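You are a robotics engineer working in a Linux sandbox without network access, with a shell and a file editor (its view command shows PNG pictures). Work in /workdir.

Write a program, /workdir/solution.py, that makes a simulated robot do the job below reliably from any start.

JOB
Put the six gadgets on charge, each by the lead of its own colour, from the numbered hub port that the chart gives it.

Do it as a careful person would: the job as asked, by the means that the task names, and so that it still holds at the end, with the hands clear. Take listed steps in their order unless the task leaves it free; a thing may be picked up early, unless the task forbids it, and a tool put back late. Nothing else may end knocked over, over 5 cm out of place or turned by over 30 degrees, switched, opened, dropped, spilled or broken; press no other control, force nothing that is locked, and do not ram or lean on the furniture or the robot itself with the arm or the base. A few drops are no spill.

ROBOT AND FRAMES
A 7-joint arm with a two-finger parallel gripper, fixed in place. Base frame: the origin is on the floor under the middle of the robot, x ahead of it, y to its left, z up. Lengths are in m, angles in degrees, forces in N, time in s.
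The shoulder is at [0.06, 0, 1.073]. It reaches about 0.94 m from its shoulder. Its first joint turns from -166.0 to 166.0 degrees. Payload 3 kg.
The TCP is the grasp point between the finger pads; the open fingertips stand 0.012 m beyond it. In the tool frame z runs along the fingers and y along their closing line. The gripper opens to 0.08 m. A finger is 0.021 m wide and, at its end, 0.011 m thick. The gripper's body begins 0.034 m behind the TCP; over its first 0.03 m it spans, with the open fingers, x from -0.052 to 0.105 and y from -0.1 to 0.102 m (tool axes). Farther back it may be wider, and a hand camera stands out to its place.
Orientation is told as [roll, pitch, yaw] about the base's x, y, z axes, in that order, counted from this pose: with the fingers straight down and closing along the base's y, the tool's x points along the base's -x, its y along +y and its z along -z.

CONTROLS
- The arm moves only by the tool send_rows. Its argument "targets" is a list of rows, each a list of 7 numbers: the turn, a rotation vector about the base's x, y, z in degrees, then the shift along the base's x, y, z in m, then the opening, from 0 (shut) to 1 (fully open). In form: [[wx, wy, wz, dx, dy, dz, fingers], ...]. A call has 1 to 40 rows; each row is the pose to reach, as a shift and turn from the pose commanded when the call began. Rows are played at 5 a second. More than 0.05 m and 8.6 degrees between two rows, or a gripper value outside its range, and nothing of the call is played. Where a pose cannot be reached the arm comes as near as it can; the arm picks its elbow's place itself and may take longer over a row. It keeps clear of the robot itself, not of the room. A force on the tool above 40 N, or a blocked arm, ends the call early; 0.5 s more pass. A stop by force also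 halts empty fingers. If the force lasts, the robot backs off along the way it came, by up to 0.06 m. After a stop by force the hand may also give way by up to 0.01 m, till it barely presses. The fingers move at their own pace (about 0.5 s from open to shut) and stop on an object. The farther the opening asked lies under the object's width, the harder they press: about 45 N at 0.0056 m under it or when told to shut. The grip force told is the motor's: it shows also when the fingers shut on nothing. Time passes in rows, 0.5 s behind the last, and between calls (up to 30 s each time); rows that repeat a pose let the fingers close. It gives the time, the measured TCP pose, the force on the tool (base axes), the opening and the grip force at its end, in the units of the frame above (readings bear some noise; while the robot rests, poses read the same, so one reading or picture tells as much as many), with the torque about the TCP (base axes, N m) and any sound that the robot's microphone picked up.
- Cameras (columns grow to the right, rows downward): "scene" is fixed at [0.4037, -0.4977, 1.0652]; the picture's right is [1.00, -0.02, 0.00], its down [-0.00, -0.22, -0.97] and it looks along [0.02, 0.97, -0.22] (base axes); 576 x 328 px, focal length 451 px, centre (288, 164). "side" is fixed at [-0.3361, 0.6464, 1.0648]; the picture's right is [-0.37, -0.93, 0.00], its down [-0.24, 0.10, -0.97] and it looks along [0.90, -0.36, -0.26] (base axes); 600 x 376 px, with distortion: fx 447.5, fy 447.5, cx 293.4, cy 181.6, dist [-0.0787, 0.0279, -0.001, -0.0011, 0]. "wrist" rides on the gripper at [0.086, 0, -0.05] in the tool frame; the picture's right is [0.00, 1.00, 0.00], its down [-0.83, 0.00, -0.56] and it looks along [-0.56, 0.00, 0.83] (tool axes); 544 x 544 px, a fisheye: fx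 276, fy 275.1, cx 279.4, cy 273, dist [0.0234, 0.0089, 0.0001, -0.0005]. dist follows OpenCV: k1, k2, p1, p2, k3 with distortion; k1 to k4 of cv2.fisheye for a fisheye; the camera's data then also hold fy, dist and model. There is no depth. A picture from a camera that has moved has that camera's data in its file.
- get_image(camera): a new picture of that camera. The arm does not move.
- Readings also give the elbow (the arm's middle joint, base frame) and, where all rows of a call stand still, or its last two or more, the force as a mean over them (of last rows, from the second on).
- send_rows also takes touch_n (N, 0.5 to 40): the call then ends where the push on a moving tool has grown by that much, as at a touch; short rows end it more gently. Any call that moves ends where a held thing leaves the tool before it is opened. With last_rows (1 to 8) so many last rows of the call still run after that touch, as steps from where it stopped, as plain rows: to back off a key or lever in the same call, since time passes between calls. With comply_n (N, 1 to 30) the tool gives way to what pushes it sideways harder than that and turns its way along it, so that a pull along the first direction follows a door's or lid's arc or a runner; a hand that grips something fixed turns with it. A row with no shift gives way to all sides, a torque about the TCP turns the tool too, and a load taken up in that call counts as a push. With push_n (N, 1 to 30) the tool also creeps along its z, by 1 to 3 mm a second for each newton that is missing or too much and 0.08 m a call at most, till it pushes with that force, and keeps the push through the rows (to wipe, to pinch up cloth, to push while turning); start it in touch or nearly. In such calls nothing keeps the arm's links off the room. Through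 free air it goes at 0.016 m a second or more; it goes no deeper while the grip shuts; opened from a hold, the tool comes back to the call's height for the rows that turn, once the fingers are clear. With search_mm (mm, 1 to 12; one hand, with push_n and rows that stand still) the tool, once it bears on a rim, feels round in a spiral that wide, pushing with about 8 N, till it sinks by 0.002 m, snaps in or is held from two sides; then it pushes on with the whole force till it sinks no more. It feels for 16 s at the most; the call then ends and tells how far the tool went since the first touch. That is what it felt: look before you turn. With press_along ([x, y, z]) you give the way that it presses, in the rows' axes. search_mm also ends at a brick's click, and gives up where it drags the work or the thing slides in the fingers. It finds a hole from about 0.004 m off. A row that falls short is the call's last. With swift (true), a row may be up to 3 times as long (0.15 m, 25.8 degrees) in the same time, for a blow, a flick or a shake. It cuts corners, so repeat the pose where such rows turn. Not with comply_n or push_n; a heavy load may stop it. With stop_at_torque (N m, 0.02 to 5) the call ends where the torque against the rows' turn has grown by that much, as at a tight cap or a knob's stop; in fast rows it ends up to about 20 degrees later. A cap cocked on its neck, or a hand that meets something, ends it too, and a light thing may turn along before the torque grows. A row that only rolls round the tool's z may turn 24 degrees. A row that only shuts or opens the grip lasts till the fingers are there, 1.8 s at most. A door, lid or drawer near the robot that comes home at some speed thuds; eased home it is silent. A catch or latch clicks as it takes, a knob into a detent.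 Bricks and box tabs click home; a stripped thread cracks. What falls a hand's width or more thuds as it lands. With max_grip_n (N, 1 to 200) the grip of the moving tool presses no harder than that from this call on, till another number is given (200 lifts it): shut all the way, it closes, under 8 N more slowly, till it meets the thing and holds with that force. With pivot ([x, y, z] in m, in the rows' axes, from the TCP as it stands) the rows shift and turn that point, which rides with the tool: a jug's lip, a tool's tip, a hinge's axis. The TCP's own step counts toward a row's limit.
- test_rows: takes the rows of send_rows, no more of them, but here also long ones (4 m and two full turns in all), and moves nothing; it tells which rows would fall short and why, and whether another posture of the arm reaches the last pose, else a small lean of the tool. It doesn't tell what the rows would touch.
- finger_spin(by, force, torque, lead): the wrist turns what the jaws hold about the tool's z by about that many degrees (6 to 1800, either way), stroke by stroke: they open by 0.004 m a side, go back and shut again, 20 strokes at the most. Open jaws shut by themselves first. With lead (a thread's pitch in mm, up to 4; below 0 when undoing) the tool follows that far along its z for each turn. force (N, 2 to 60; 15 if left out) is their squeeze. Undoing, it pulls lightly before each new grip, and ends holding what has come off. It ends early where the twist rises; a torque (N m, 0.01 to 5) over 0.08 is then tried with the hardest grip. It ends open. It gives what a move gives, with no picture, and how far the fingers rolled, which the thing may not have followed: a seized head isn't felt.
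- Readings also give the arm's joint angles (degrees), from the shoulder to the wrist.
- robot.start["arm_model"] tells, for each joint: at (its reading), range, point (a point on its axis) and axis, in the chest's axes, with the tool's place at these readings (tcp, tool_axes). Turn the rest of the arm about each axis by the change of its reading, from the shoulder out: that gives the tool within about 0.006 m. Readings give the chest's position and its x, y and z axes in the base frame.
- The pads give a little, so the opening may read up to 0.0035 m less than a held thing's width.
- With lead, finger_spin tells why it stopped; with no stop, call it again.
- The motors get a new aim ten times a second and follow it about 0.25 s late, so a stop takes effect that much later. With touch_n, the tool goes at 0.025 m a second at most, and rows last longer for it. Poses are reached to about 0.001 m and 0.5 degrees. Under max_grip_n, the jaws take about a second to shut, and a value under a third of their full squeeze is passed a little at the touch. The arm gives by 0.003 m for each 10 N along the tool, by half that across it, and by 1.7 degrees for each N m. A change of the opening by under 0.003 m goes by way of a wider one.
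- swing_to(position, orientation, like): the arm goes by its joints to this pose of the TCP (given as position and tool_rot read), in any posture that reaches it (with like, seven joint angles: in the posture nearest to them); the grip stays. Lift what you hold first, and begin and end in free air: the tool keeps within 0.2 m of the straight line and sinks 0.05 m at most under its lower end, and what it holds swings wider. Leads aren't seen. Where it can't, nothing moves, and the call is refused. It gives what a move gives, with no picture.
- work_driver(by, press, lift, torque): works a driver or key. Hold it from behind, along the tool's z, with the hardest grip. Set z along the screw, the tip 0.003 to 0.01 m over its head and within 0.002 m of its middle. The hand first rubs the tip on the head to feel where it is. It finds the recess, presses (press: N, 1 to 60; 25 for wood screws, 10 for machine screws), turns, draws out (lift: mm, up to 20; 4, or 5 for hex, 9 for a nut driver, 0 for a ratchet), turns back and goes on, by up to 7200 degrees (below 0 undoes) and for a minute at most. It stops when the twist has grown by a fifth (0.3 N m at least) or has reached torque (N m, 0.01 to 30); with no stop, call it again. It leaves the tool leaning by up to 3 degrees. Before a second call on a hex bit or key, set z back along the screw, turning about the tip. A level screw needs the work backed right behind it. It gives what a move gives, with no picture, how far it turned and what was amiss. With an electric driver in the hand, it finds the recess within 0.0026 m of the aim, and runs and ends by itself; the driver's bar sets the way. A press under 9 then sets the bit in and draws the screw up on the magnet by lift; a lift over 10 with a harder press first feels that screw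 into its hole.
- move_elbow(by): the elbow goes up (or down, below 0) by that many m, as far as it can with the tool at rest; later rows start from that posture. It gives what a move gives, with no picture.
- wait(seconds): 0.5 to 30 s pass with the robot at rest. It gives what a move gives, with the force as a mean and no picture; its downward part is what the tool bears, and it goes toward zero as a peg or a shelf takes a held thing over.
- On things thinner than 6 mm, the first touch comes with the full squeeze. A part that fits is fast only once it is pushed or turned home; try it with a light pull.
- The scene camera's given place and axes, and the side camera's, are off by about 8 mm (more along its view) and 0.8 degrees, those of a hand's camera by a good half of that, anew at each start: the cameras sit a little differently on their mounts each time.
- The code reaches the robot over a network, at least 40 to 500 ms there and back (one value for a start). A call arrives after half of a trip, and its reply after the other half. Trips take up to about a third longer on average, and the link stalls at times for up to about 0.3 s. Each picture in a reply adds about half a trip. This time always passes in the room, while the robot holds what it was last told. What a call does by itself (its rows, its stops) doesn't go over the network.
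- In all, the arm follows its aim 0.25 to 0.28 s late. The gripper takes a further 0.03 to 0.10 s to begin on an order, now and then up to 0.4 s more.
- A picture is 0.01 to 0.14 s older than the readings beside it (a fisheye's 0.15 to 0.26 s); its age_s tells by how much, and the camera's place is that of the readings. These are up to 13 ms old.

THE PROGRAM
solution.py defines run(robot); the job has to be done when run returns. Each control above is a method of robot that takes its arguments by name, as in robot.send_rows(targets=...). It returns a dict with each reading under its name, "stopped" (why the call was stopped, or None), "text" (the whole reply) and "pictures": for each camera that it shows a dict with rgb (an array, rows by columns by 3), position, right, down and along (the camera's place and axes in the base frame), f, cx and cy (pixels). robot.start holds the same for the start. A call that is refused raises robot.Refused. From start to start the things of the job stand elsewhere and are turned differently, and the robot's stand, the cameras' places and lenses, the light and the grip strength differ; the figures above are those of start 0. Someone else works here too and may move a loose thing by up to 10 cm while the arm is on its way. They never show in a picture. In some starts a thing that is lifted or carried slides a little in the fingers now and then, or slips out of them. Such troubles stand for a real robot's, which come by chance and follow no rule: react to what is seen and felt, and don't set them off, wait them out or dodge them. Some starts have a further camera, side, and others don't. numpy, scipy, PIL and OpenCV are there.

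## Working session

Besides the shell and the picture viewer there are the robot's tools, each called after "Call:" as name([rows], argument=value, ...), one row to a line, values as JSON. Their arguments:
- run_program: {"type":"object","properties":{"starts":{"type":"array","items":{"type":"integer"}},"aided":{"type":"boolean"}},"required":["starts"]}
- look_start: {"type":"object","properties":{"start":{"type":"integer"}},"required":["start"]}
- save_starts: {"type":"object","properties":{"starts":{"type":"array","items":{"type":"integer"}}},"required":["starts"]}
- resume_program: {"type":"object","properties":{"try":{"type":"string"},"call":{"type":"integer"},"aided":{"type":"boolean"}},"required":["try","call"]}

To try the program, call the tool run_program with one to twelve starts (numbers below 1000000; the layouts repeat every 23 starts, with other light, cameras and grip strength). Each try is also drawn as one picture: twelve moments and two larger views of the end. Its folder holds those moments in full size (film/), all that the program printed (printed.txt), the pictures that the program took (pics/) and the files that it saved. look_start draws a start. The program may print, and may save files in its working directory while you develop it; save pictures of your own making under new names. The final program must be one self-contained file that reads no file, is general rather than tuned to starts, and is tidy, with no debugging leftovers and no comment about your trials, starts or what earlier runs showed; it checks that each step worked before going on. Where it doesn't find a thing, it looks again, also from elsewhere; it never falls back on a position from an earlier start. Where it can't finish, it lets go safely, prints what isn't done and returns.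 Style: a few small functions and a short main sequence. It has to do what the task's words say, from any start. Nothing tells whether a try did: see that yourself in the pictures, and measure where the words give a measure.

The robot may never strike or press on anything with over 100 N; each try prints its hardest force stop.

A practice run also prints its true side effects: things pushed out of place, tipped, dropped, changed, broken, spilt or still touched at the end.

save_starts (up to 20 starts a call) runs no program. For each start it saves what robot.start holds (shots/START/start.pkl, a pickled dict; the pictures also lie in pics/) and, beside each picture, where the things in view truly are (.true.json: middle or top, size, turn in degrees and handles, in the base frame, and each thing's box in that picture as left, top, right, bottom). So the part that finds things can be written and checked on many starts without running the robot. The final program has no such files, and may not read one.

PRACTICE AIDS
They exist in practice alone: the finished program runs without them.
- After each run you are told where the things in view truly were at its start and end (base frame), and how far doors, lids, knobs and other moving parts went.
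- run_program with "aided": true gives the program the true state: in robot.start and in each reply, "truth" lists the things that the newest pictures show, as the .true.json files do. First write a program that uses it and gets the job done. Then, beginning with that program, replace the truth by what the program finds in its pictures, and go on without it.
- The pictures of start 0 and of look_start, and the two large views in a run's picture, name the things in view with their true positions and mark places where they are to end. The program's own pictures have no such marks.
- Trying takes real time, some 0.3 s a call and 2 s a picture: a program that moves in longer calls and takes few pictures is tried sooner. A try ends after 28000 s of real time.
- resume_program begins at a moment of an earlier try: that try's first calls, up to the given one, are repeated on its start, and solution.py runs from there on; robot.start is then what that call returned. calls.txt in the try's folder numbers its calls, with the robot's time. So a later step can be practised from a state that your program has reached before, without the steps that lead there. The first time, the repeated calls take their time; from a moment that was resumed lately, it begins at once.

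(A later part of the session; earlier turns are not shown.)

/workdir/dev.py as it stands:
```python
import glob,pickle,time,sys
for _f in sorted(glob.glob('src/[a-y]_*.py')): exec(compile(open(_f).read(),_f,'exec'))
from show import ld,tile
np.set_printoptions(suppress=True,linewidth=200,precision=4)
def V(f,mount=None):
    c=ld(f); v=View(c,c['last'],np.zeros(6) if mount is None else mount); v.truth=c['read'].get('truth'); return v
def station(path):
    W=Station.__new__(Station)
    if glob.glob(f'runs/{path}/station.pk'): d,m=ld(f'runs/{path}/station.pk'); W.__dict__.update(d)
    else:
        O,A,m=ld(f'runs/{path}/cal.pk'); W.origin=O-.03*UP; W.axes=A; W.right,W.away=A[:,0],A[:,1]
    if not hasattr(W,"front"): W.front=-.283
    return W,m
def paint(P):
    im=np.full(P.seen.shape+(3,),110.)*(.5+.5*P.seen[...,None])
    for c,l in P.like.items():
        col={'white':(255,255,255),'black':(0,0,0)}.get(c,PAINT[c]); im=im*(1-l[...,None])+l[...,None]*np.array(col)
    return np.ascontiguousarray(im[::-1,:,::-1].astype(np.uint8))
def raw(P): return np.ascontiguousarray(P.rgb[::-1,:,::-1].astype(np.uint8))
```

```bash
cd /workdir && cat src/e_plugs.py
```

```text
# ---------------------------------------------------------------- leads and plugs

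def likeness(tone, colour):
    """0 to 1: how much a tone, taken against the table's, is that of a lead."""
    light, red, blue = tone[..., 0], tone[..., 1], tone[..., 2]
    neutral = np.clip(3 - np.hypot(red + 0.03, blue - 0.12) / 0.12, 0, 1)
    if colour == "black":
        return np.clip((-light - 0.3) / 0.45, 0, 1) * neutral
    if colour == "white":
        cool = blue - red + 0.3 * np.clip(light - 0.15, 0, 1)
        return np.clip((cool - 0.03) / 0.08, 0, 1) * np.clip((light + 0.4) / 0.25, 0, 1) * neutral
    hue = (tones(np.array(PAINT[colour], float)) - tones(np.array(TABLE_PAINT, float)))[1:]
    along, across = red * hue[0] + blue * hue[1], np.abs(red * hue[1] - blue * hue[0])
    return np.clip((along - across) / (hue @ hue) * 2 - 0.25, 0, 1).astype(np.float32)


@functools.lru_cache(None)
def plug_pattern(width, step):
    """Weights that add up to 1 over a plug's body with its cable behind it and nothing round it."""
    x, y = np.meshgrid(span(0.028, step), np.abs(span(0.017, step)))
    half, end = width / 2 + 1e-6, 0.0124
    parts = [((np.abs(x) < end) & (y < half - 0.002), 0.3),
             ((np.abs(x) < end) & (y < half) & (y >= half - 0.002), 0.35),
             ((np.abs(np.abs(x) - end + 0.0015) < 0.0015) & (y < half), 0.15),
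             ((x < -end) & (x > -end - 0.012) & (y < 0.002), 0.2),
             ((np.abs(x) < end) & (y >= half) & (y < half + 0.003), -0.5),
             ((x > end) & (x < end + 0.003) & (y < half + 0.002), -0.1),
             ((x > end + 0.011) & (y < 0.004), -0.3),
             ((x < -end) & (x > -end - 0.012) & (y > 0.004) & (y < half + 0.003), -0.3)]
    return sum(zone * weight / zone.sum() for zone, weight in parts).astype(np.float32)


class Plug:
    """The middle of a plug's body, the level way it points, its width as seen and how well it matched."""

    def __init__(self, middle, pointing, width, score):
        self.middle, self.pointing, self.width, self.score = middle, pointing, width, score


class Patch:
    """A view laid flat on the table round middle, with how much each point looks like each lead."""

    def __init__(self, view, station, middle, reach, step):
        self.axes, self.step, self.eye = station.axes, step, view.eye()
        self.points = grid(np.append(middle[:2], station.origin[2] + 0.004), self.axes,
                           span(reach[0], step), span(reach[1], step))
        self.seen = view.shows(self.points) & ~station.hides(self.eye, self.points)
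        rgb = view.sample(self.points)
        tone, ground = tones(rgb), self.seen & (station.local(self.points)[..., 1] > station.front + 0.002)
        plain = np.where(ground[..., None], tone, np.median(tone[ground], 0) if ground.any() else 0)
        scale, offset = np.float32([45, 250, 250]), np.float32([0, 128, 160])
        plain = cv2.medianBlur(np.clip(plain * scale + offset + 0.5, 0, 255).astype(np.uint8), int(0.055 / step) | 1)
        self.like = {colour: likeness(tone - (plain - offset) / scale, colour) * ground for colour in PAINT}
        for colour in ("white", "black"):
            self.like[colour] *= 1 - ndimage.maximum_filter(self.like["blue"], int(0.006 / step) | 1)
        self.like["white"] *= 1 - np.clip(2 * ndimage.maximum_filter(self.like["black"], int(0.004 / step) | 1) - 1, 0, 1)
        self.rgb=rgb  #D

    def sample(self, image, points):
        at = ((points - self.points[0, 0]) @ self.axes / self.step).astype(np.float32)
        return cv2.remap(image.astype(np.float32), at[..., 0], at[..., 1], cv2.INTER_LINEAR)

    def match(self, colour, middle, bearings, widths, reach, step):
        """The plug that fits best round middle."""
        best, slant = Plug(middle, UP, 0, -1), (middle - self.eye) / (self.eye - middle)[2]
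        for bearing in bearings:
            axes = np.array([heading(bearing), heading(bearing + 90)]).T
            shown = self.sample(self.like[colour], grid(middle, axes, span(0.028 + reach, step), span(0.017 + reach, step)))
            patterns = np.array([plug_pattern(round(width + 0.005 * abs(slant @ axes[:, 1]), 3), step) for width in widths])
            scores = np.tensordot(patterns, sliding_window_view(shown, patterns.shape[1:]), [(1, 2), (2, 3)])
            index = np.argmax(scores.max((1, 2)))
            at, score = peak(scores[index])
            if score > best.score:
                best = Plug(middle + axes @ (at[::-1] * step - reach), axes[:, 0], widths[index], score)
        return best

    def plugs(self, colour):
        """The plugs of a colour, clearest first."""
        size = int(0.009 / self.step) | 1
        bulk = cv2.GaussianBlur(cv2.blur(self.like[colour], (size, size)), (0, 0), 0.003 / self.step)
        tops = np.argwhere((bulk == ndimage.maximum_filter(bulk, 2 * size)) & (bulk > 0.35))
        found = []
        for top in sorted(map(tuple, tops), key=lambda top: -bulk[top])[:6]:
            plug = self.match(colour, self.points[top], range(0, 360, 12), (0.007, 0.010, 0.013, 0.016), 0.009, 0.001)
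            found.append(self.match(colour, plug.middle, azimuth(plug.pointing) + span(8, 2),
                                    np.arange(4, 19) / 1000, 0.002, 0.0005))
        found = sorted((plug for plug in found if plug.score > 0.4 and plug.width > 0.0045), key=lambda plug: -plug.score)
        return [plug for k, plug in enumerate(found)
                if all(np.linalg.norm(plug.middle - other.middle) > 0.012 for other in found[:k])]

    def clutter(self, colour, middle, pointing):
        """0 to 1: how much of other leads lies under and beside a plug at this place."""
        along, across = span(0.04, 0.002) - 0.015, span(0.022, 0.002)
        points = grid(middle, np.array([pointing, np.cross(UP, pointing)]).T, along, across)
        others = np.max([self.sample(like, points) for name, like in self.like.items() if name != colour], 0)
        weights = np.outer(np.exp(-(across / 0.016) ** 2), np.exp(-((along + 0.005) / 0.035) ** 2))
        return min(1.0, 6 * np.sum(np.clip(2 * others - 0.6, 0, 1) * weights) / weights.sum())

    def burdens(self):
        """For each colour, how clearly other leads lie across its lead."""
        crossing = np.zeros((6, 6))
        for row, like in enumerate(self.like.values()):
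            bridged = 0
            for gap in (half * heading(bearing) / self.step for half in (0.006, 0.01) for bearing in range(0, 180, 15)):
                ends = [np.roll(like, np.round(k * gap[:2]).astype(int), (0, 1)) for k in (-1.5, -1, 1, 1.5)]
                bridged = np.maximum(bridged, np.min(ends, 0))
            crossing[row] = [np.clip(np.minimum(bridged, other) - 2 * like - 0.3, 0, 1).sum() for other in self.like.values()]
        return dict(zip(self.like, np.clip(crossing - crossing.T - 1, 0, 3).sum(1)))
```

```bash
cd /workdir && cat src/f_job.py && cat devtools.py && cat lg.py && cat ovs.py && cat exp.py
```

```text
# ---------------------------------------------------------------- handling a plug

LEAN = 45
HUB_PLUG = {"width": 0.016, "flat": (0.0140, 0.0156), "reach": 0.0265, "shell": 0.009}
GADGET_PLUG = {"width": 0.013, "flat": (0.0108, 0.0123), "reach": 0.0245, "shell": 0.007}


def overview(arm, station, u=0.0, v=-0.11, height=0.25):
    arm.travel(station.at(u, v, height), leaning(station.away, 0, -1))
    tag('ov')  #D
    return Patch(arm.look(), station, station.at(0, -0.13, 0), (0.46, 0.17), 0.001)


def grasp_pose(arm, station, plug, lean):
    """(place, tool, skew) of the easiest grasp across a plug's body, or None."""
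    best, found = 99, None
    for skew in (0, 6, -6, 12, -12, 18, -18):
        if best < abs(skew) / 3 + 1.5:
            break
        pointing = turn(UP, skew) @ plug.pointing
        for side in (1,) if lean else (1, -1):
            tool = leaning(pointing, lean, side)
            place = plug.middle - 0.0072 * np.sin(np.radians(lean)) * pointing
            place[2] = station.origin[2] + (0.0157 if lean else 0.012)
            postures = arm.joints.postures((place, tool)) if station.clearance(place, tool) > 0.004 else []
            cost = postures[0][0] + abs(skew) / 3 + 0.3 * (tool[:, 0] @ station.away > 0) if postures else 99
            if cost < best:
                best, found = cost, (place, tool, skew)
    return found


def hover(arm, station, colour, plug, lean):
    """Goes over a plug and looks closely until it lies under the fingers; gives the grasp."""
    for attempt in range(4):
        grasp = grasp_pose(arm, station, plug, lean)
        if not grasp:
            raise Trouble("the plug cannot be grasped as it lies")
        place, tool, _ = grasp
        if attempt and np.linalg.norm(place + 0.045 * UP - arm.place) < 0.015 and arm.tool[:, 1] @ tool[:, 1] > 0.94:
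            return grasp
        arm.travel(place + 0.13 * UP, tool)
        arm.fingers(0.5)
        arm.follow(between((arm.place, arm.tool), (place + 0.045 * UP, tool), 2))
        tag('pre')  #D
        near = Patch(arm.look(), station, plug.middle, (0.06, 0.06), 0.0005).plugs(colour)
        near = [other for other in near if np.linalg.norm(other.middle - plug.middle) < 0.025]
        if not near:
            raise Trouble("the plug is not where it was seen")
        log('   hover', pstr(station, near[0]), 'shift', ((near[0].middle - plug.middle) @ station.axes * 1000).round())  #D
        plug = near[0]
    raise Trouble("the plug does not keep still")


def take(arm, station, colour, plug, kind, lean):
    """Grips a plug; gives the way that it points in the tool's axes and how far the TCP is above it."""
    place, tool, skew = hover(arm, station, colour, plug, lean)
    arm.grip = (kind["width"] + 0.008 + 0.025 * abs(np.sin(np.radians(skew)))) / 0.08
    arm.line(place + 0.010 * UP, tool, step=0.012)
    arm.line(place + 0.001 * UP, tool, step=0.0012, touch_n=2)
    arm.fingers(0)
    log('   took lean', lean, 'skew', skew, 'above', round((arm.place[2] - place[2]) * 1000, 1), 'w', arm.reading['grip_width'])  #D
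    if not arm.holds():
        raise Trouble("the fingers shut on nothing")
    level = unit(tool[:, 0] * [1, 1, 0])
    arm.held = tool.T @ level * np.sign(level @ plug.pointing), arm.place[2] - station.origin[2] - 0.004
    arm.line(arm.place + 0.03 * UP, step=0.015)


def clear_spot(arm, station, colour, table, anchor, tied, avoid):
    """A place and direction, seen from the cable's anchor, where a plug can be picked up for plugging."""
    spots, here = [], station.local(arm.place)
    for v in [station.front + 0.045] + ([] if tied else [-0.2, -0.16, -0.12]):
        for u in span(0.33, 0.005):
            middle = station.at(u, v, 0.004)
            offset = (middle - anchor) * [1, 1, 0]
            if tied and np.linalg.norm(offset) > 0.31:
                continue
            effort = (offset @ station.right / 0.2) ** 2 if tied else np.hypot(u - here[0], v - here[1]) / 0.15
            tried = sum(np.exp(-np.sum((middle - other) ** 2) / 0.04 ** 2) for other in avoid)
            spots.append((0.5 * effort + tried + table.clutter(colour, middle, unit(offset)), Plug(middle, unit(offset), 0, 0)))
    for cost, spot in sorted(spots, key=lambda entry: entry[0])[:40]:
        if grasp_pose(arm, station, spot, LEAN):
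            log('   spot', pstr(station, spot), 'cost', round(cost, 2))  #D
            return spot
    raise Trouble("there is no room to lay the plug")


def lay_down(arm, station, spot, tied):
    """Lays the held plug at the spot; a cable that is tied to the hub is drawn straight first."""
    (way, height), here = arm.held, station.local(arm.place)
    tool = leaning(spot.pointing, np.degrees(np.arcsin(way[2])), np.sign(way[0]))
    place, poses = spot.middle + height * UP, [(arm.place, arm.tool)]
    if here[1] > -0.05:
        poses += between(poses[-1], (station.at(here[0], -0.12, here[2] + 0.02), leaning(station.away, 0, -1)), 4)
    arm.follow(poses[1:] + between(poses[-1], (place + 0.05 * UP, tool), 4))
    if tied is not None:
        slack = 0.345 - np.linalg.norm((place - tied)[:2])
        arm.line(arm.place + slack * spot.pointing, step=0.004, touch_n=1.5)
    arm.line(place + 0.015 * UP, tool, step=0.02)
    arm.line(place + 0.0005 * UP, tool, step=0.002, touch_n=2)
    arm.release()
    arm.line(arm.place + 0.12 * UP)


def carry_to_port(arm, station, port):
    """Lifts the lead clear of the table and lays it down in front of the port."""
    here, u, tool = station.local(arm.place), station.local(port)[0], leaning(station.away, LEAN, -1)
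    high = station.at(here[0], -0.16, 0.34), arm.tool
    poses = between((arm.place, arm.tool), high, 4) + unrolled(high, (station.at(u, -0.19, 0.34), tool), 6)
    poses += [(station.at(u, v, height), tool) for v, height in
              [(-0.21, 0.29), (-0.2, 0.24), (-0.14, 0.19), (-0.07, 0.14), (-0.0125, 0.1)]]
    arm.follow(poses, loose=slice(3, 10))


def carry_to_socket(arm, station, socket):
    here, goal = station.local(arm.place), station.local(socket) + [0, -arm.held[1], 0.05]
    midway = station.at((here[0] + goal[0]) / 2, -0.10, goal[2] + 0.01), leaning(station.away, 0, -1)
    arm.follow(between((arm.place, arm.tool), midway, 4)
               + between(midway, (station.at(*goal), leaning(station.away, LEAN, -1)), 5))


def plug_in(arm, station, hole, kind):
    """Feels the held plug into the hole and pushes until it snaps home."""
    tool, down = leaning(station.away, LEAN, -1), [0, 0, -1]
    rim = hole - arm.held[1] * station.away + kind["reach"] * UP
    arm.sounds.clear()
    for aside in (0, -0.004, 0.004):
        arm.line(rim + aside * station.away + 0.007 * UP, tool, step=0.015)
        tag('above'); arm.look(); log('   above', truth(arm, station, hole))  #D
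        arm.line(arm.place - 0.02 * UP, step=0.002, touch_n=4)
        log('   touch', ((arm.place - rim) @ station.axes * 1000).round(1), arm.sounds); t0 = arm.reading['time']  #D
        if "snap" not in arm.sounds:
            arm.rows([(arm.place, arm.tool)] * 3, push_n=13, search_mm=4, press_along=down)
        log('   search', ((arm.place - rim) @ station.axes * 1000).round(1), arm.sounds, round(arm.reading['time'] - t0), 's', arm.reading['ft_force'], arm.reading['grip_width'], truth(arm, station, hole))  #D
        if "snap" not in arm.sounds and arm.place[2] < rim[2] - 0.004:
            sway = [(arm.place + 0.0025 * k * station.away, arm.tool) for k in (0, 0.5, 1, 1, 0.5, 0, -0.5, -1, -1, -0.5, 0, 0)]
            arm.rows(sway, push_n=20, press_along=down)
            log('   sway', ((arm.place - rim) @ station.axes * 1000).round(1), arm.sounds, arm.reading['ft_force'], arm.reading['grip_width'], truth(arm, station, hole))  #D
        if "snap" in arm.sounds:
            arm.release()
            arm.line(arm.place - 0.05 * arm.tool[:, 2] + 0.02 * UP, step=0.02)
            return
        arm.line(arm.place + 0.012 * UP, step=0.006)
    raise Trouble("the plug does not snap home")


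def step_back(arm, station):
    """Takes the hand back over the open table."""
    u, v, height = station.local(arm.place)
    arm.follow(between((arm.place, arm.tool), (station.at(u, min(v, -0.12), max(0.2, height)), arm.tool), 3))


# ---------------------------------------------------------------- one lead

def find_plug(arm, station, colour, kind):
    """The lead's loose plug of this kind and the table round it; looks from several places."""
    u = station.local(station.ports[station.chart[colour]])[0] if kind is GADGET_PLUG else 0
    for place in [(u, -0.11, 0.25), (-0.2, -0.15, 0.22), (0.2, -0.15, 0.22), (0, -0.17, 0.18)]:
        table = overview(arm, station, *place)
        plugs = table.plugs(colour)
        log('  see', [pstr(station, plug) for plug in plugs])  #D
        if kind is HUB_PLUG:
            plugs = sorted(plugs[:2], key=lambda plug: -plug.width)
            plugs = plugs if len(plugs) == 2 else [plug for plug in plugs if plug.width > 0.0135]
        if plugs:
            return plugs[0], table
    raise Trouble("the plug is nowhere to be seen")


def connect(arm, station, colour, kind):
    """Plugs in one end of a lead; a plug that lies awkwardly is first laid elsewhere."""
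    port, avoid = station.ports[station.chart[colour]], []
    tied = port if kind is GADGET_PLUG else None
    for _ in range(10):
        plug, table = find_plug(arm, station, colour, kind)
        try:
            lean = LEAN if grasp_pose(arm, station, plug, LEAN) and (avoid or tied is None) else 0
            take(arm, station, colour, plug, kind, lean)
            if lean and kind["flat"][0] < arm.reading["grip_width"] < kind["flat"][1]:
                if tied is None:
                    carry_to_port(arm, station, port)
                else:
                    carry_to_socket(arm, station, station.sockets[colour])
                plug_in(arm, station, port if tied is None else station.sockets[colour], kind)
                step_back(arm, station)
                return
        except Trouble as trouble:
            print(f"{colour} lead: {trouble}")
        if arm.holds():
            anchor = port if tied is not None else arm.place - 0.25 * unit(arm.tool @ arm.held[0] * [1, 1, 0] - 0.01 * station.away)
            spot = clear_spot(arm, station, colour, table, anchor, tied is not None, avoid)
            avoid.append(spot.middle)
            lay_down(arm, station, spot, tied)
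        else:
            arm.release()
            arm.line(arm.place + 0.05 * UP)
            step_back(arm, station)
    raise Trouble("no grip on the plug was good enough")


def next_lead(arm, station, left):
    """The lead that lies freest; among equals, the one with the shorter way from port to gadget."""
    burdens = overview(arm, station).burdens()
    log('burdens', {k: round(float(x), 1) for k, x in burdens.items() if x})  #D
    return min(left, key=lambda colour: burdens[colour] + 5 * abs(
        (station.sockets[colour] - station.ports[station.chart[colour]]) @ station.right))


def run(robot):
    arm = Arm(robot)
    station = Station(arm)
    keep(arm, station)  #D
    left = list(PAINT)
    while left:
        colour = next_lead(arm, station, left)
        left.remove(colour)
        try:
            for kind in (HUB_PLUG, GADGET_PLUG):
                log('==', colour, 'hub' if kind is HUB_PLUG else 'gadget')  #D
                connect(arm, station, colour, kind)
                tag('in'); arm.robot.get_image(camera='scene')  #D
        except Trouble as trouble:
            print(f"Not done: the {colour} lead ({trouble})")
    arm.travel(station.at(0, -0.15, 0.32), leaning(station.away, 20))
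    tag('end'); arm.look()  #D


import pickle as _pk, os as _os, builtins as _b
np.set_printoptions(suppress=True,linewidth=200,precision=4)
_S={}
class Spy:
    """wraps the robot: keeps every picture with its reading"""
    def __init__(s,robot):
        s._r=robot; s.start=robot.start; s.Refused=robot.Refused; s.last=robot.start; s.n=0; s.calls=0; s.tag=''; s.truth=robot.start.get('truth'); _S['spy']=s
    def __getattr__(s,name):
        f=getattr(s._r,name)
        def call(**kw):
            s.calls+=1
            try: r=f(**kw)
            except s.Refused as e: s.calls-=1; log('    REFUSED',name,str(e)[:40],np.round(s.last['joint angles']),np.round(kw.get('like',[]))); raise
            st=r.get('stopped') or ''
            if st and 'as much as was asked' not in st and 'sank' not in st: log('    STOP',name,st[:130],r.get('position'),r.get('ft_force'))
            if r.get('heard') and r['heard']!='snap': log('    HEARD',r['heard'])
            if name=='swing_to' and np.abs(np.array(r['joint angles'])-kw['like']).max()>12: log('    UNLIKE',np.round(r['joint angles']),np.round(kw['like']))
            if r.get('truth'): s.truth=r['truth']
            if name=='get_image':
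                c=dict(r['pictures'][kw['camera']]); c['read']={k:v for k,v in r.items() if k!='pictures'}
                c['last']={k:v for k,v in s.last.items() if k not in('pictures','arm_model')}; c['call']=s.calls
                _pk.dump(c,open(f'{s.calls:03d}{s.tag}.pkl','wb')); s.n+=1; s.tag=''
            elif 'position' in r: s.last=r
            return r
        return call
def tag(t): _S['spy'].tag='_'+t
def log(*a,**k):
    with open('log.txt','a') as f: _b.print(f"{_S['spy'].calls:3d}",*a,file=f,**k)
def print(*a): log('!!',*a)
def pstr(W,p): return f"({W.local(p.middle)[0]*1000:.0f},{W.local(p.middle)[1]*1000:.0f}) d{(azimuth(p.pointing@W.axes)+90)%360-180:.0f} w{p.width*1000:.0f} s{p.score:.2f}"
def truth(arm,W,near):
    T=[t for t in arm.robot.truth or [] if 'plug' in t['name'] and np.linalg.norm(np.array(t['centre'])-near)<.045]
    if not T: return ''
    t=min(T,key=lambda t:np.linalg.norm(np.array(t['centre'])-near)); c=(np.array(t['centre'])-near)@W.axes*1000
    return f"| {c.round()} yaw {(t['yaw']-azimuth(W.axes[:,0])+90)%180-90:.0f} tilt {t['tilt']}"
def keep(arm,W):
    _pk.dump((W.__dict__,arm.mount),open('station.pk','wb')); log('dz',round((.74-W.origin[2])*1000,1),'front',round(W.front,3),W.chart)
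try: START=int(_os.getcwd().split('start')[-1])
except Exception: START=-1
def load_station(arm,path):
    d,m=_pk.load(open('/workdir/runs/'+path+'/station.pk','rb')); W=Station.__new__(Station); W.__dict__.update(d); arm.mount[:]=m; return W
_run=run
def run(robot):
    try: globals().get('experiment',_run)(Spy(robot))
    except Exception:
        import traceback; log(traceback.format_exc()[-900:])
    log('END t',_S['spy'].last['time'])
import sys,re
# condensed log: drops routine lines
for f in sys.argv[1:]:
    print('#####',f); seen={}
    for l in open('runs/'+f+'/log.txt'):
        l=l.rstrip()
        if re.search('UNLIKE|REFUSED|burdens| dz ',l): continue
        if '==' in l: seen={}
        k=re.sub(r'[-\d. ]','',l)
        seen[k]=seen.get(k,0)+1
        if seen[k]>4: continue
        l=re.sub(r"[\[\]']",'',l); l=re.sub(r'\.(?=\s|$)','',l); l=re.sub(' +',' ',l)
        print(l[:150])
import os; os.environ['OPENBLAS_NUM_THREADS']='1'
exec(open('dev.py').read())
# ovs.py cols run:call ...   flattened overviews (call 'last' = last overview)
ims=[]
for a in sys.argv[2:]:
    if ':' in a: run,a=a.split(':')
    W,m=station(run); f=sorted(glob.glob(f'runs/{run}/*_ov.pkl'))[-1] if a=='last' else glob.glob(f'runs/{run}/{int(a):03d}*.pkl')[0]
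    pts=grid(W.at(0,-.09,.004),W.axes,span(.39,.0012),span(.23,.0012))
    im=np.ascontiguousarray(V(f,m).sample(pts)[::-1,:,::-1].astype(np.uint8)); cv2.putText(im,run[4:]+' '+a,(5,20),0,.6,(0,255,255),2); ims.append(im)
tile('v/a.png',ims,int(sys.argv[1]))
def carry(arm,W,port,var):
    here,u,tool,flat=W.local(arm.place),W.local(port)[0],leaning(W.away,45,-1),leaning(W.away,45)
    now=(arm.place,arm.tool)
    if var==0:
        a=W.at(here[0],-.12,.13),arm.tool
        poses=between(now,a,2)+unrolled(a,(W.at(u,-.09,.16),tool),6)+[(W.at(u,-.04,.13),tool),(W.at(u,-.0125,.1),tool)]
        arm.follow(poses,loose=slice(1,8))
    elif var==1:
        a=W.at(here[0],-.17,.37),flat; b=W.at(u,-.19,.37),flat; c=W.at(u,-.13,.28),flat
        poses=between(now,a,4)+between(a,b,2)+[(W.at(u,-.17,.32),flat),c]+unrolled(c,(W.at(u,-.08,.23),tool),6)+[(W.at(u,-.04,.17),tool),(W.at(u,-.0125,.1),tool)]
        arm.follow(poses,loose=slice(8,14))
    else:
        a=W.at(here[0],-.16,.32),arm.tool; b=W.at(u,-.26,.32),tool
        poses=between(now,a,4)+unrolled(a,b,6)+[(W.at(u,v,h),tool) for v,h in [(-.27,.28),(-.22,.25),(-.15,.22),(-.08,.17),(-.0125,.1)]]
        arm.follow(poses,loose=slice(3,10))
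def plug_in(arm,station,hole,kind):
    tool,down=leaning(station.away,LEAN,-1),[0,0,-1]
    rim=hole-(arm.held[1]-.0008)*station.away+kind["reach"]*UP; arm.sounds.clear()
    def st(t): log('  ',t,((arm.place-rim)@station.axes*1000).round(1),arm.sounds)
    arm.line(rim+.005*UP,tool,step=.015); arm.line(arm.place-.022*UP,step=.002,touch_n=17); st('push')
    if 'snap' not in arm.sounds:
        arm.rows([(arm.place,arm.tool)]*3,push_n=16,search_mm=3,press_along=down); st('search')
    if 'snap' not in arm.sounds:
        arm.line(arm.place-.012*UP,step=.002,touch_n=20); st('push')
    arm.release(); arm.rows(between((arm.place,arm.tool),(arm.place-.05*arm.tool[:,2]+.02*UP,arm.tool),4))
def experiment(robot):
    arm=Arm(robot); W=Station(arm); keep(arm,W); var=VAR[START]
    for col in ('green','blue','red'):
      try:
        plug,_=find_plug(arm,W,col,HUB_PLUG); take(arm,W,col,plug,HUB_PLUG,45); port=W.ports[W.chart[col]]
        carry(arm,W,port,var); plug_in(arm,W,port,HUB_PLUG); step_back(arm,W)
        P=overview(arm,W); log('FREE',col,[pstr(W,p)+truth(arm,W,p.middle) for p in P.plugs(col)])
      except Trouble as e: log('trouble',e); arm.release(); step_back(arm,W)
VAR={0:0,21:0,20:1,2:1,5:2,13:2}
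```

View /workdir/start0/pics/000_side.png

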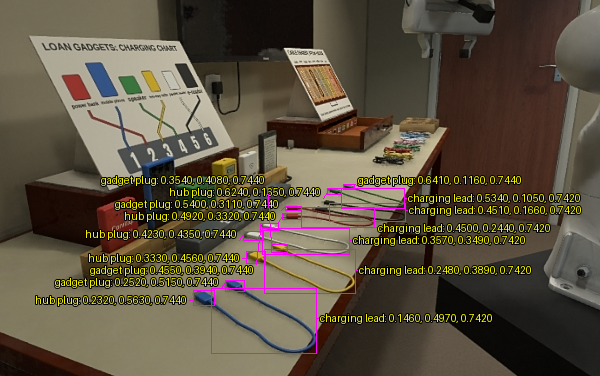

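```bash
cd /workdir && cat dev.py ev.py show.py && ls runs | tail -30 && nproc && python3 ovs.py 2 018_start5:last 018_start13:last 018_start0:last 018_start2:last
```

```text
import glob,pickle,time,sys
for _f in sorted(glob.glob('src/[a-y]_*.py')): exec(compile(open(_f).read(),_f,'exec'))
from show import ld,tile
np.set_printoptions(suppress=True,linewidth=200,precision=4)
def V(f,mount=None):
    c=ld(f); v=View(c,c['last'],np.zeros(6) if mount is None else mount); v.truth=c['read'].get('truth'); return v
def station(path):
    W=Station.__new__(Station)
    if glob.glob(f'runs/{path}/station.pk'): d,m=ld(f'runs/{path}/station.pk'); W.__dict__.update(d)
    else:
        O,A,m=ld(f'runs/{path}/cal.pk'); W.origin=O-.03*UP; W.axes=A; W.right,W.away=A[:,0],A[:,1]
    if not hasattr(W,"front"): W.front=-.283
    return W,m
def paint(P):
    im=np.full(P.seen.shape+(3,),110.)*(.5+.5*P.seen[...,None])
    for c,l in P.like.items():
        col={'white':(255,255,255),'black':(0,0,0)}.get(c,PAINT[c]); im=im*(1-l[...,None])+l[...,None]*np.array(col)
    return np.ascontiguousarray(im[::-1,:,::-1].astype(np.uint8))
def raw(P): return np.ascontiguousarray(P.rgb[::-1,:,::-1].astype(np.uint8))
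import os; os.environ['OPENBLAS_NUM_THREADS']='1'
exec(open('dev.py').read())
# ev.py glob...  detector against truth
n=0; hits=[]; seenk=set()
for pat in sys.argv[1:]:
  for f in sorted(glob.glob(pat)):
    run=f.split('/')[1]; W,m=station(run); v=V(f,m)
    T=[t for t in v.truth or [] if 'plug' in t['name'] and t['centre'][2]<.76]
    ov='_ov' in f
    key=(run,ov,tuple(np.round(np.array([t['centre'] for t in T]).ravel(),2)))
    if key in seenk: continue
    seenk.add(key)
    P=Patch(v,W,W.at(0,-.13,0),(.46,.17),.001) if ov else Patch(v,W,v.tcp,(.06,.06),.0005)
    cols=list(PAINT) if ov else ['white']
    D=[(c,p) for c in cols for p in P.plugs(c)]
    used=set(); out=[]
    for t in T:
        c=np.array(t['centre']); c=v.eye()+(c-v.eye())*(v.eye()[2]-W.origin[2]-.004)/(v.eye()[2]-c[2])
        near=[(k,d) for k,d in enumerate(D) if np.linalg.norm(d[1].middle-c)<.014]
        if near:
            k,(col,p)=max(near,key=lambda e:e[1][1].score); used.add(k); e=p.middle+p.pointing*(.0045 if 'hub' in t['name'] else .0035)-c
            hits.append((col,p.score,e@p.pointing*1000,t['tilt']))
            if abs(e@p.pointing)>.004 and t['tilt']>80: out.append(f"OFF {col} {e@p.pointing*1000:.0f} s{p.score:.2f}")
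        elif ov and P.sample(P.seen,c[None,None])[0,0]>.9: out.append(f"MISS {t['name'][0]} {(W.local(c)[:2]*1000).round()} t{t['tilt']}")
    out+=[f"FALSE {c} {(W.local(p.middle)[:2]*1000).round()} w{p.width*1000:.0f} s{p.score:.2f}" for k,(c,p) in enumerate(D) if k not in used and c!='black' and p.score>.5 and ov]
    B=[p for c,p in D if c=='black' and p.score>.5]
    if len(B)>2: out.append('BLACKS '+' '.join(f"{(W.local(p.middle)[:2]*1000).round()} w{p.width*1000:.0f} s{p.score:.2f}" for p in B))
    if out: print(f[5:-4],' | '.join(out))
for c in PAINT:
    a=np.array([h[1:] for h in hits if h[0]==c])
    if len(a): print(c,len(a),'score',np.percentile(a[:,0],[0,10,50]).round(2),'along',np.percentile(a[:,1],[5,50,95]).round(1))
import sys,cv2,pickle,numpy as np,glob
def ld(f):
    return pickle.load(open(f,'rb'))
def show(out,files,scale=1,cols=2,crop=None):
    ims=[]
    for f in files:
        a=ld(f)['rgb'][...,::-1] if f.endswith('.pkl') else cv2.imread(f)
        if crop: a=a[crop[1]:crop[3],crop[0]:crop[2]]
        a=cv2.resize(a,None,fx=scale,fy=scale,interpolation=cv2.INTER_CUBIC)
        cv2.putText(a,f.split('/')[-1][:-4],(5,20),0,0.6,(0,255,255),2); ims.append(a)
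    tile(out,ims,cols)
def tile(out,ims,cols):
    h=max(i.shape[0] for i in ims);w=max(i.shape[1] for i in ims)
    rows=-(-len(ims)//cols); M=np.zeros((h*rows,w*min(cols,len(ims)),3),np.uint8)
    for k,i in enumerate(ims): M[k//cols*h:k//cols*h+i.shape[0],k%cols*w:k%cols*w+i.shape[1]]=i
    cv2.imwrite(out,M)
if __name__=='__main__':
    a=sys.argv[1:]
    crop=None
    if a[3].startswith('crop='): crop=[int(x) for x in a.pop(3)[5:].split(',')]
    show(a[0],a[3:],float(a[1]),int(a[2]),crop)
010_start6
011_start21
012_start21
013_start0
013_start20
013_start21
013_start22
013_start3
013_start6
014_start0
014_start20
014_start21
014_start22
014_start3
014_start6
015_start0
015_start21
015_start3
015_start6
016_start6
017_start0
017_start1
017_start20
017_start21
018_start0
018_start13
018_start2
018_start20
018_start21
018_start5
2
```

View /workdir/v/a.png

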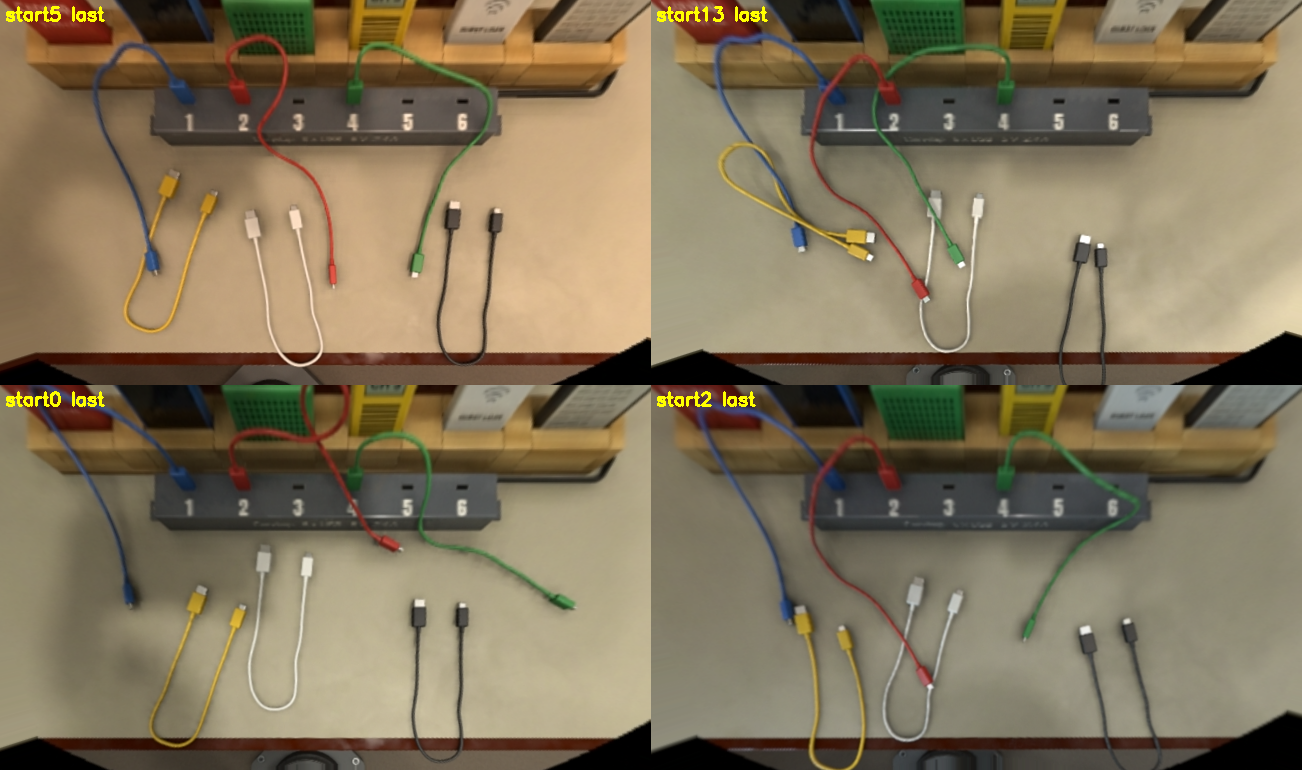

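```bash
cd /workdir && python3 lg.py 018_start5 018_start13 | head -70; python3 lg.py 015_start0 | head -150
```

```text
##### 018_start5
 23 see (286,-49) d11 w13 s0.68, (336,-36) d11 w9 s0.63
 28 hover (285,-49) d15 w15 s0.85 shift -0 -0 0
 31 took lean 45 skew 0 above 0.3 w 0.0148
 39 push 1.6 0.6 -1.5 
 40 search -1.3 -0.6 -10.9 snap
 47 FREE green (110,-174) d169 w9 s0.73| -1 -5 -1 yaw -11 tilt 90
 49 see (-240,-203) d-25 w8 s0.75, (-286,-180) d-27 w14 s0.71
 54 hover (-285,-180) d-27 w15 s0.87 shift 0 -1 0
 57 took lean 45 skew 0 above 0.3 w 0.0146
 68 push -0.8 -0.5 -9.9 snap
 75 FREE blue (-208,-172) d-169 w10 s0.74| 1 -5 1 yaw 12 tilt 90
 78 see (27,-135) d7 w14 s0.81, (78,-128) d7 w11 s0.77
 84 hover (27,-135) d9 w15 s0.87 shift 1 -0 0
 87 took lean 45 skew 0 above 1.6 w 0.0149
 95 push -0.5 -1 -9.4 snap
103 FREE red (8,-187) d-177 w7 s0.81| -1 -5 1 yaw -25 tilt 90
103 END t 170.0
##### 018_start13
 22 see (235,-119) d-39 w14 s0.80, (277,-150) d-39 w10 s0.76
 28 hover (235,-120) d-37 w15 s0.89 shift 0 -1 0
 31 took lean 45 skew 0 above 1.6 w 0.0148
 43 push -0.3 -0.4 -11.1 snap
 52 FREE green (-21,-175) d-165 w12 s0.78| 0 -4 -1 yaw 16 tilt 87
 54 see (-230,-152) d31 w11 s0.79, (-274,-151) d25 w14 s0.78
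 60 hover (-274,-152) d21 w15 s0.87 shift 1 -1 0
 63 took lean 45 skew -6 above 0.9 w 0.0148
 75 push -0.6 0.2 -9.7 snap
 81 FREE blue (-213,-144) d-167 w11 s0.66| -1 -3 -1 yaw 11 tilt 90
 84 see (47,-99) d-13 w15 s0.82, (97,-111) d-13 w11 s0.80
 90 hover (47,-100) d-13 w16 s0.86 shift 0 -1 0
 93 took lean 45 skew -6 above 1.6 w 0.015
102 push 2.8 0.1 2.9 
103 search -0.8 -1.8 -9.3 snap
109 FREE red (-68,-205) d-149 w12 s0.79| 2 -3 4 yaw 33 tilt 96
109 END t 201.1
##### 015_start0
 22 == blue hub
 24 see (-252,-136) d-21 w10 s0.69, (-301,-117) d-21 w13 s0.68
 29 hover (-301,-118) d-21 w15 s0.88 shift -0 -1 0
 32 took lean 45 skew 0 above 1.9 w 0.0146
 41 above | -1 -0 22 yaw 1 tilt 0
 42 touch -0.3 0.7 0.4 
 43 search -0.8 -0.5 -8.6 snap 4 s -0.9, 0.0, 1.4 0.0146 | -1 -0 8 yaw 0 tilt 2
 47 == blue gadget
 50 see (-205,-139) d-163 w11 s0.76
 54 hover (-206,-138) d-163 w12 s0.87 shift -1 1 0
 57 took lean 0 skew 0 above 1.8 w 0.0116
 58 spot (-170,-239) d175 w0 s0.00 cost 0.07
 66 see (-168,-243) d-171 w12 s0.78
 70 hover (-168,-242) d-171 w12 s0.85 shift -0 1 0
 73 took lean 45 skew 0 above 1.0 w 0.0125
 74 spot (-245,-239) d158 w0 s0.00 cost 0.14
 82 see (-246,-241) d179 w10 s0.67
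 86 hover (-246,-241) d-179 w12 s0.86 shift 0 0 0
 89 took lean 45 skew 0 above 2.8 w 0.0114
 94 above | -1 -1 22 yaw 2 tilt 3
 95 touch -0.8 0.1 -0.4 
 96 search -1.4 -1.1 -6 snap 8 s 0.4, -0.1, 0.3 0.0114 | -1 -2 10 yaw 1 tilt 1
107 == white hub
109 see (-22,-77) d-7 w12 s0.84, (-74,-72) d-7 w15 s0.82
115 hover (-72,-64) d-1 w13 s0.59 shift 2 7 0
118 took lean 45 skew -6 above 0.7 w 0.0151
127 above | 1 -2 33 yaw 0 tilt 2
128 touch 0.2 -0.9 -8.6 
129 search -0.9 2.3 -10.2 10 s -0.2, -1.0, -0.2 0.015 | -1 1 15 yaw 0 tilt 2
130 sway -0.9 2.2 -10.3 -4.3, -1.6, 18.8 0.015 | -1 1 15 yaw 0 tilt 1
131 !! white lead: the arm fell short
131 spot (195,-160) d-176 w0 s0.00 cost 0.53
142 see (89,-141) d-153 w11 s0.82, (198,-154) d165 w13 s0.80
146 hover (192,-156) d173 w16 s0.86 shift -6 -1 0
150 hover (192,-156) d173 w15 s0.85 shift -0 -0 0
153 took lean 45 skew 12 above 3.1 w 0.0152
162 above | 1 -2 26 yaw 0 tilt 11
163 touch -0.7 -0.5 -3.5 
164 search -1 -1.4 -8.8 13 s 0.4, -0.3, 1.0 0.0152 | -1 -3 11 yaw 0 tilt 14
165 sway -0.9 -1.4 -10.2 -3.6, -1.9, 19.3 0.0152 | -1 -3 10 yaw 0 tilt 14
166 !! white lead: the arm fell short
166 spot (25,-120) d15 w0 s0.00 cost 0.54
180 see (27,-124) d31 w15 s0.85, (102,-177) d-135 w11 s0.82, (114,-113) d179 w9 s0.44
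185 hover (25,-128) d-157 w12 s0.43 shift -2 -4 0
185 !! white lead: the plug cannot be grasped as it lies
191 see (27,-123) d31 w15 s0.85, (103,-177) d-135 w11 s0.81, (114,-113) d179 w9 s0.44
196 !! white lead: the plug cannot be grasped as it lies
202 see (27,-124) d31 w15 s0.85, (102,-176) d-135 w11 s0.83, (114,-113) d179 w9 s0.43
207 !! white lead: the plug cannot be grasped as it lies
213 see (27,-123) d31 w15 s0.85, (102,-177) d-135 w11 s0.82, (114,-113) d179 w9 s0.44
218 !! white lead: the plug cannot be grasped as it lies
254 took lean 45 skew 0 above 0.4 w 0.0077
255 spot (-0,-200) d50 w0 s0.00 cost 0.27
263 see (-1,-201) d87 w15 s0.85, (98,-178) d-101 w11 s0.82
271 took lean 45 skew 0 above 2.2 w 0.0158
272 spot (-60,-239) d95 w0 s0.00 cost 0.29
277 !! Not done: the white lead (no grip on the plug was good enough)
279 == green hub
281 see (258,-121) d-27 w14 s0.77, (305,-142) d-27 w10 s0.73
287 hover (257,-122) d-25 w15 s0.88 shift -1 -1 0
290 took lean 45 skew 6 above 0.7 w 0.0148
300 above | -0 -1 25 yaw 0 tilt 2
301 touch 0.1 -0.6 -0.1 
302 search 0.1 0.3 -8.1 snap 5 s -0.4, 1.3, -0.7 0.0148 | -0 -1 9 yaw 1 tilt 3
306 == green gadget
312 see (109,-115) d-179 w11 s0.69
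318 hover (106,-129) d-175 w12 s0.86 shift -3 -15 0
323 hover (105,-108) d-177 w13 s0.88 shift -1 21 0
328 hover (107,-131) d-175 w12 s0.84 shift 2 -23 0
333 hover (105,-108) d-177 w13 s0.88 shift -2 23 0
333 !! green lead: the plug does not keep still
338 see (110,-115) d-179 w11 s0.69
359 !! green lead: the plug does not keep still
364 see (109,-115) d-179 w11 s0.69
385 !! green lead: the plug does not keep still
390 see (109,-115) d-179 w11 s0.69
411 !! green lead: the plug does not keep still
570 !! Not done: the green lead (no grip on the plug was good enough)
572 == yellow hub
574 see (-105,-139) d-19 w12 s0.77, (-154,-121) d-19 w15 s0.77
579 hover (-154,-122) d-21 w16 s0.89 shift -0 -1 0
582 took lean 45 skew 0 above 0.6 w 0.0146
593 above | 0 0 25 yaw 0 tilt 1
594 touch -0.3 0.6 1.1 
595 search -0.9 0.2 -7.3 snap 3 s 0.7, 0.3, -2.2 0.0146 | -0 -0 9 yaw 0 tilt 2
599 == yellow gadget
602 see (-98,-140) d-177 w12 s0.76
606 hover (-98,-139) d-179 w13 s0.88 shift -0 1 0
609 took lean 0 skew 0 above 1.1 w 0.0116
610 spot (10,-239) d-170 w0 s0.00 cost 0.02
612 STOP send_rows stopped in row 26: the arm was blocked (arm near the robots body); the commanded pose is now the measured one 0.3061, 0.177, 0.8024
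618 see (14,-242) d-163 w12 s0.79
622 hover (13,-243) d-163 w13 s0.88 shift -0 -0 0
625 took lean 45 skew 0 above 1.8 w 0.0115
630 above | -0 -1 23 yaw -2 tilt 3
631 touch -0.1 0.2 -0.9 
632 search 1.9 0.7 -4.7 snap 15 s -0.8, 0.2, -0.2 0.0114 | 2 -1 12 yaw -2 tilt 5
644 == red hub
646 see (50,-96) d21 w14 s0.79, (98,-76) d19 w10 s0.72
652 hover (51,-97) d23 w15 s0.85 shift 0 -1 0
655 took lean 45 skew 0 above 1.5 w 0.0147
666 above | 0 -2 23 yaw 0 tilt 1
667 touch 0.1 0.4 1.4 
668 search -0.7 0.4 -6.1 snap 5 s 0.0, 0.1, 0.5 0.0147 | -1 -0 9 yaw 0 tilt 2
672 == red gadget
678 see (28,-175) d-163 w7 s0.80
682 hover (25,-171) d-165 w11 s0.82 shift -3 4 0
685 took lean 0 skew 0 above 0.6 w 0.007
686 spot (-110,-239) d175 w0 s0.00 cost 0.01
694 see (-111,-270) d165 w7 s0.83
698 hover (-111,-269) d165 w8 s0.89 shift 0 1 0
701 took lean 45 skew 0 above 1.3 w 0.0065
702 spot (-185,-239) d158 w0 s0.00 cost 0.14
710 see (-200,-244) d121 w12 s0.80
714 hover (-200,-244) d121 w12 s0.86 shift 1 0 0
717 took lean 45 skew 0 above 2.1 w 0.0113
722 above | 0 -1 21 yaw 1 tilt 1
723 touch -0.1 0.6 -0.4 
724 search -0.4 0 -5 snap 4 s 0.6, 0.3, 0.7 0.0113 | -0 -0 10 yaw 1 tilt 2
731 == black hub
733 see (163,-138) d-3 w12 s0.78, (112,-138) d-1 w15 s0.74
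739 hover (112,-139) d-1 w16 s0.78 shift 1 -1 0
742 took lean 45 skew 0 above 0.9 w 0.0144
750 above
751 touch -0.2 0.4 5.9 
752 search -0.3 0.8 -4.1 4 s 0.9, 1.0, -0.3 0.0144
753 sway -0.3 0.4 -7.1 snap -4.1, -1.6, 21.4 0.0144
755 !! black lead: the arm fell short
764 see (146,-104) d171 w15 s0.58
768 hover (146,-98) d179 w12 s0.60 shift 0 6 0
771 took lean 0 skew 0 above 0.6 w 0.0116
772 spot (175,-160) d-175 w0 s0.00 cost 0.23
779 see (174,-161) d-171 w13 s0.67
781 see 
784 see (174,-162) d-171 w12 s0.78
786 see (174,-161) d-173 w13 s0.78
786 !! Not done: the black lead (the plug is nowhere to be seen)
789 END t 1574.3
```

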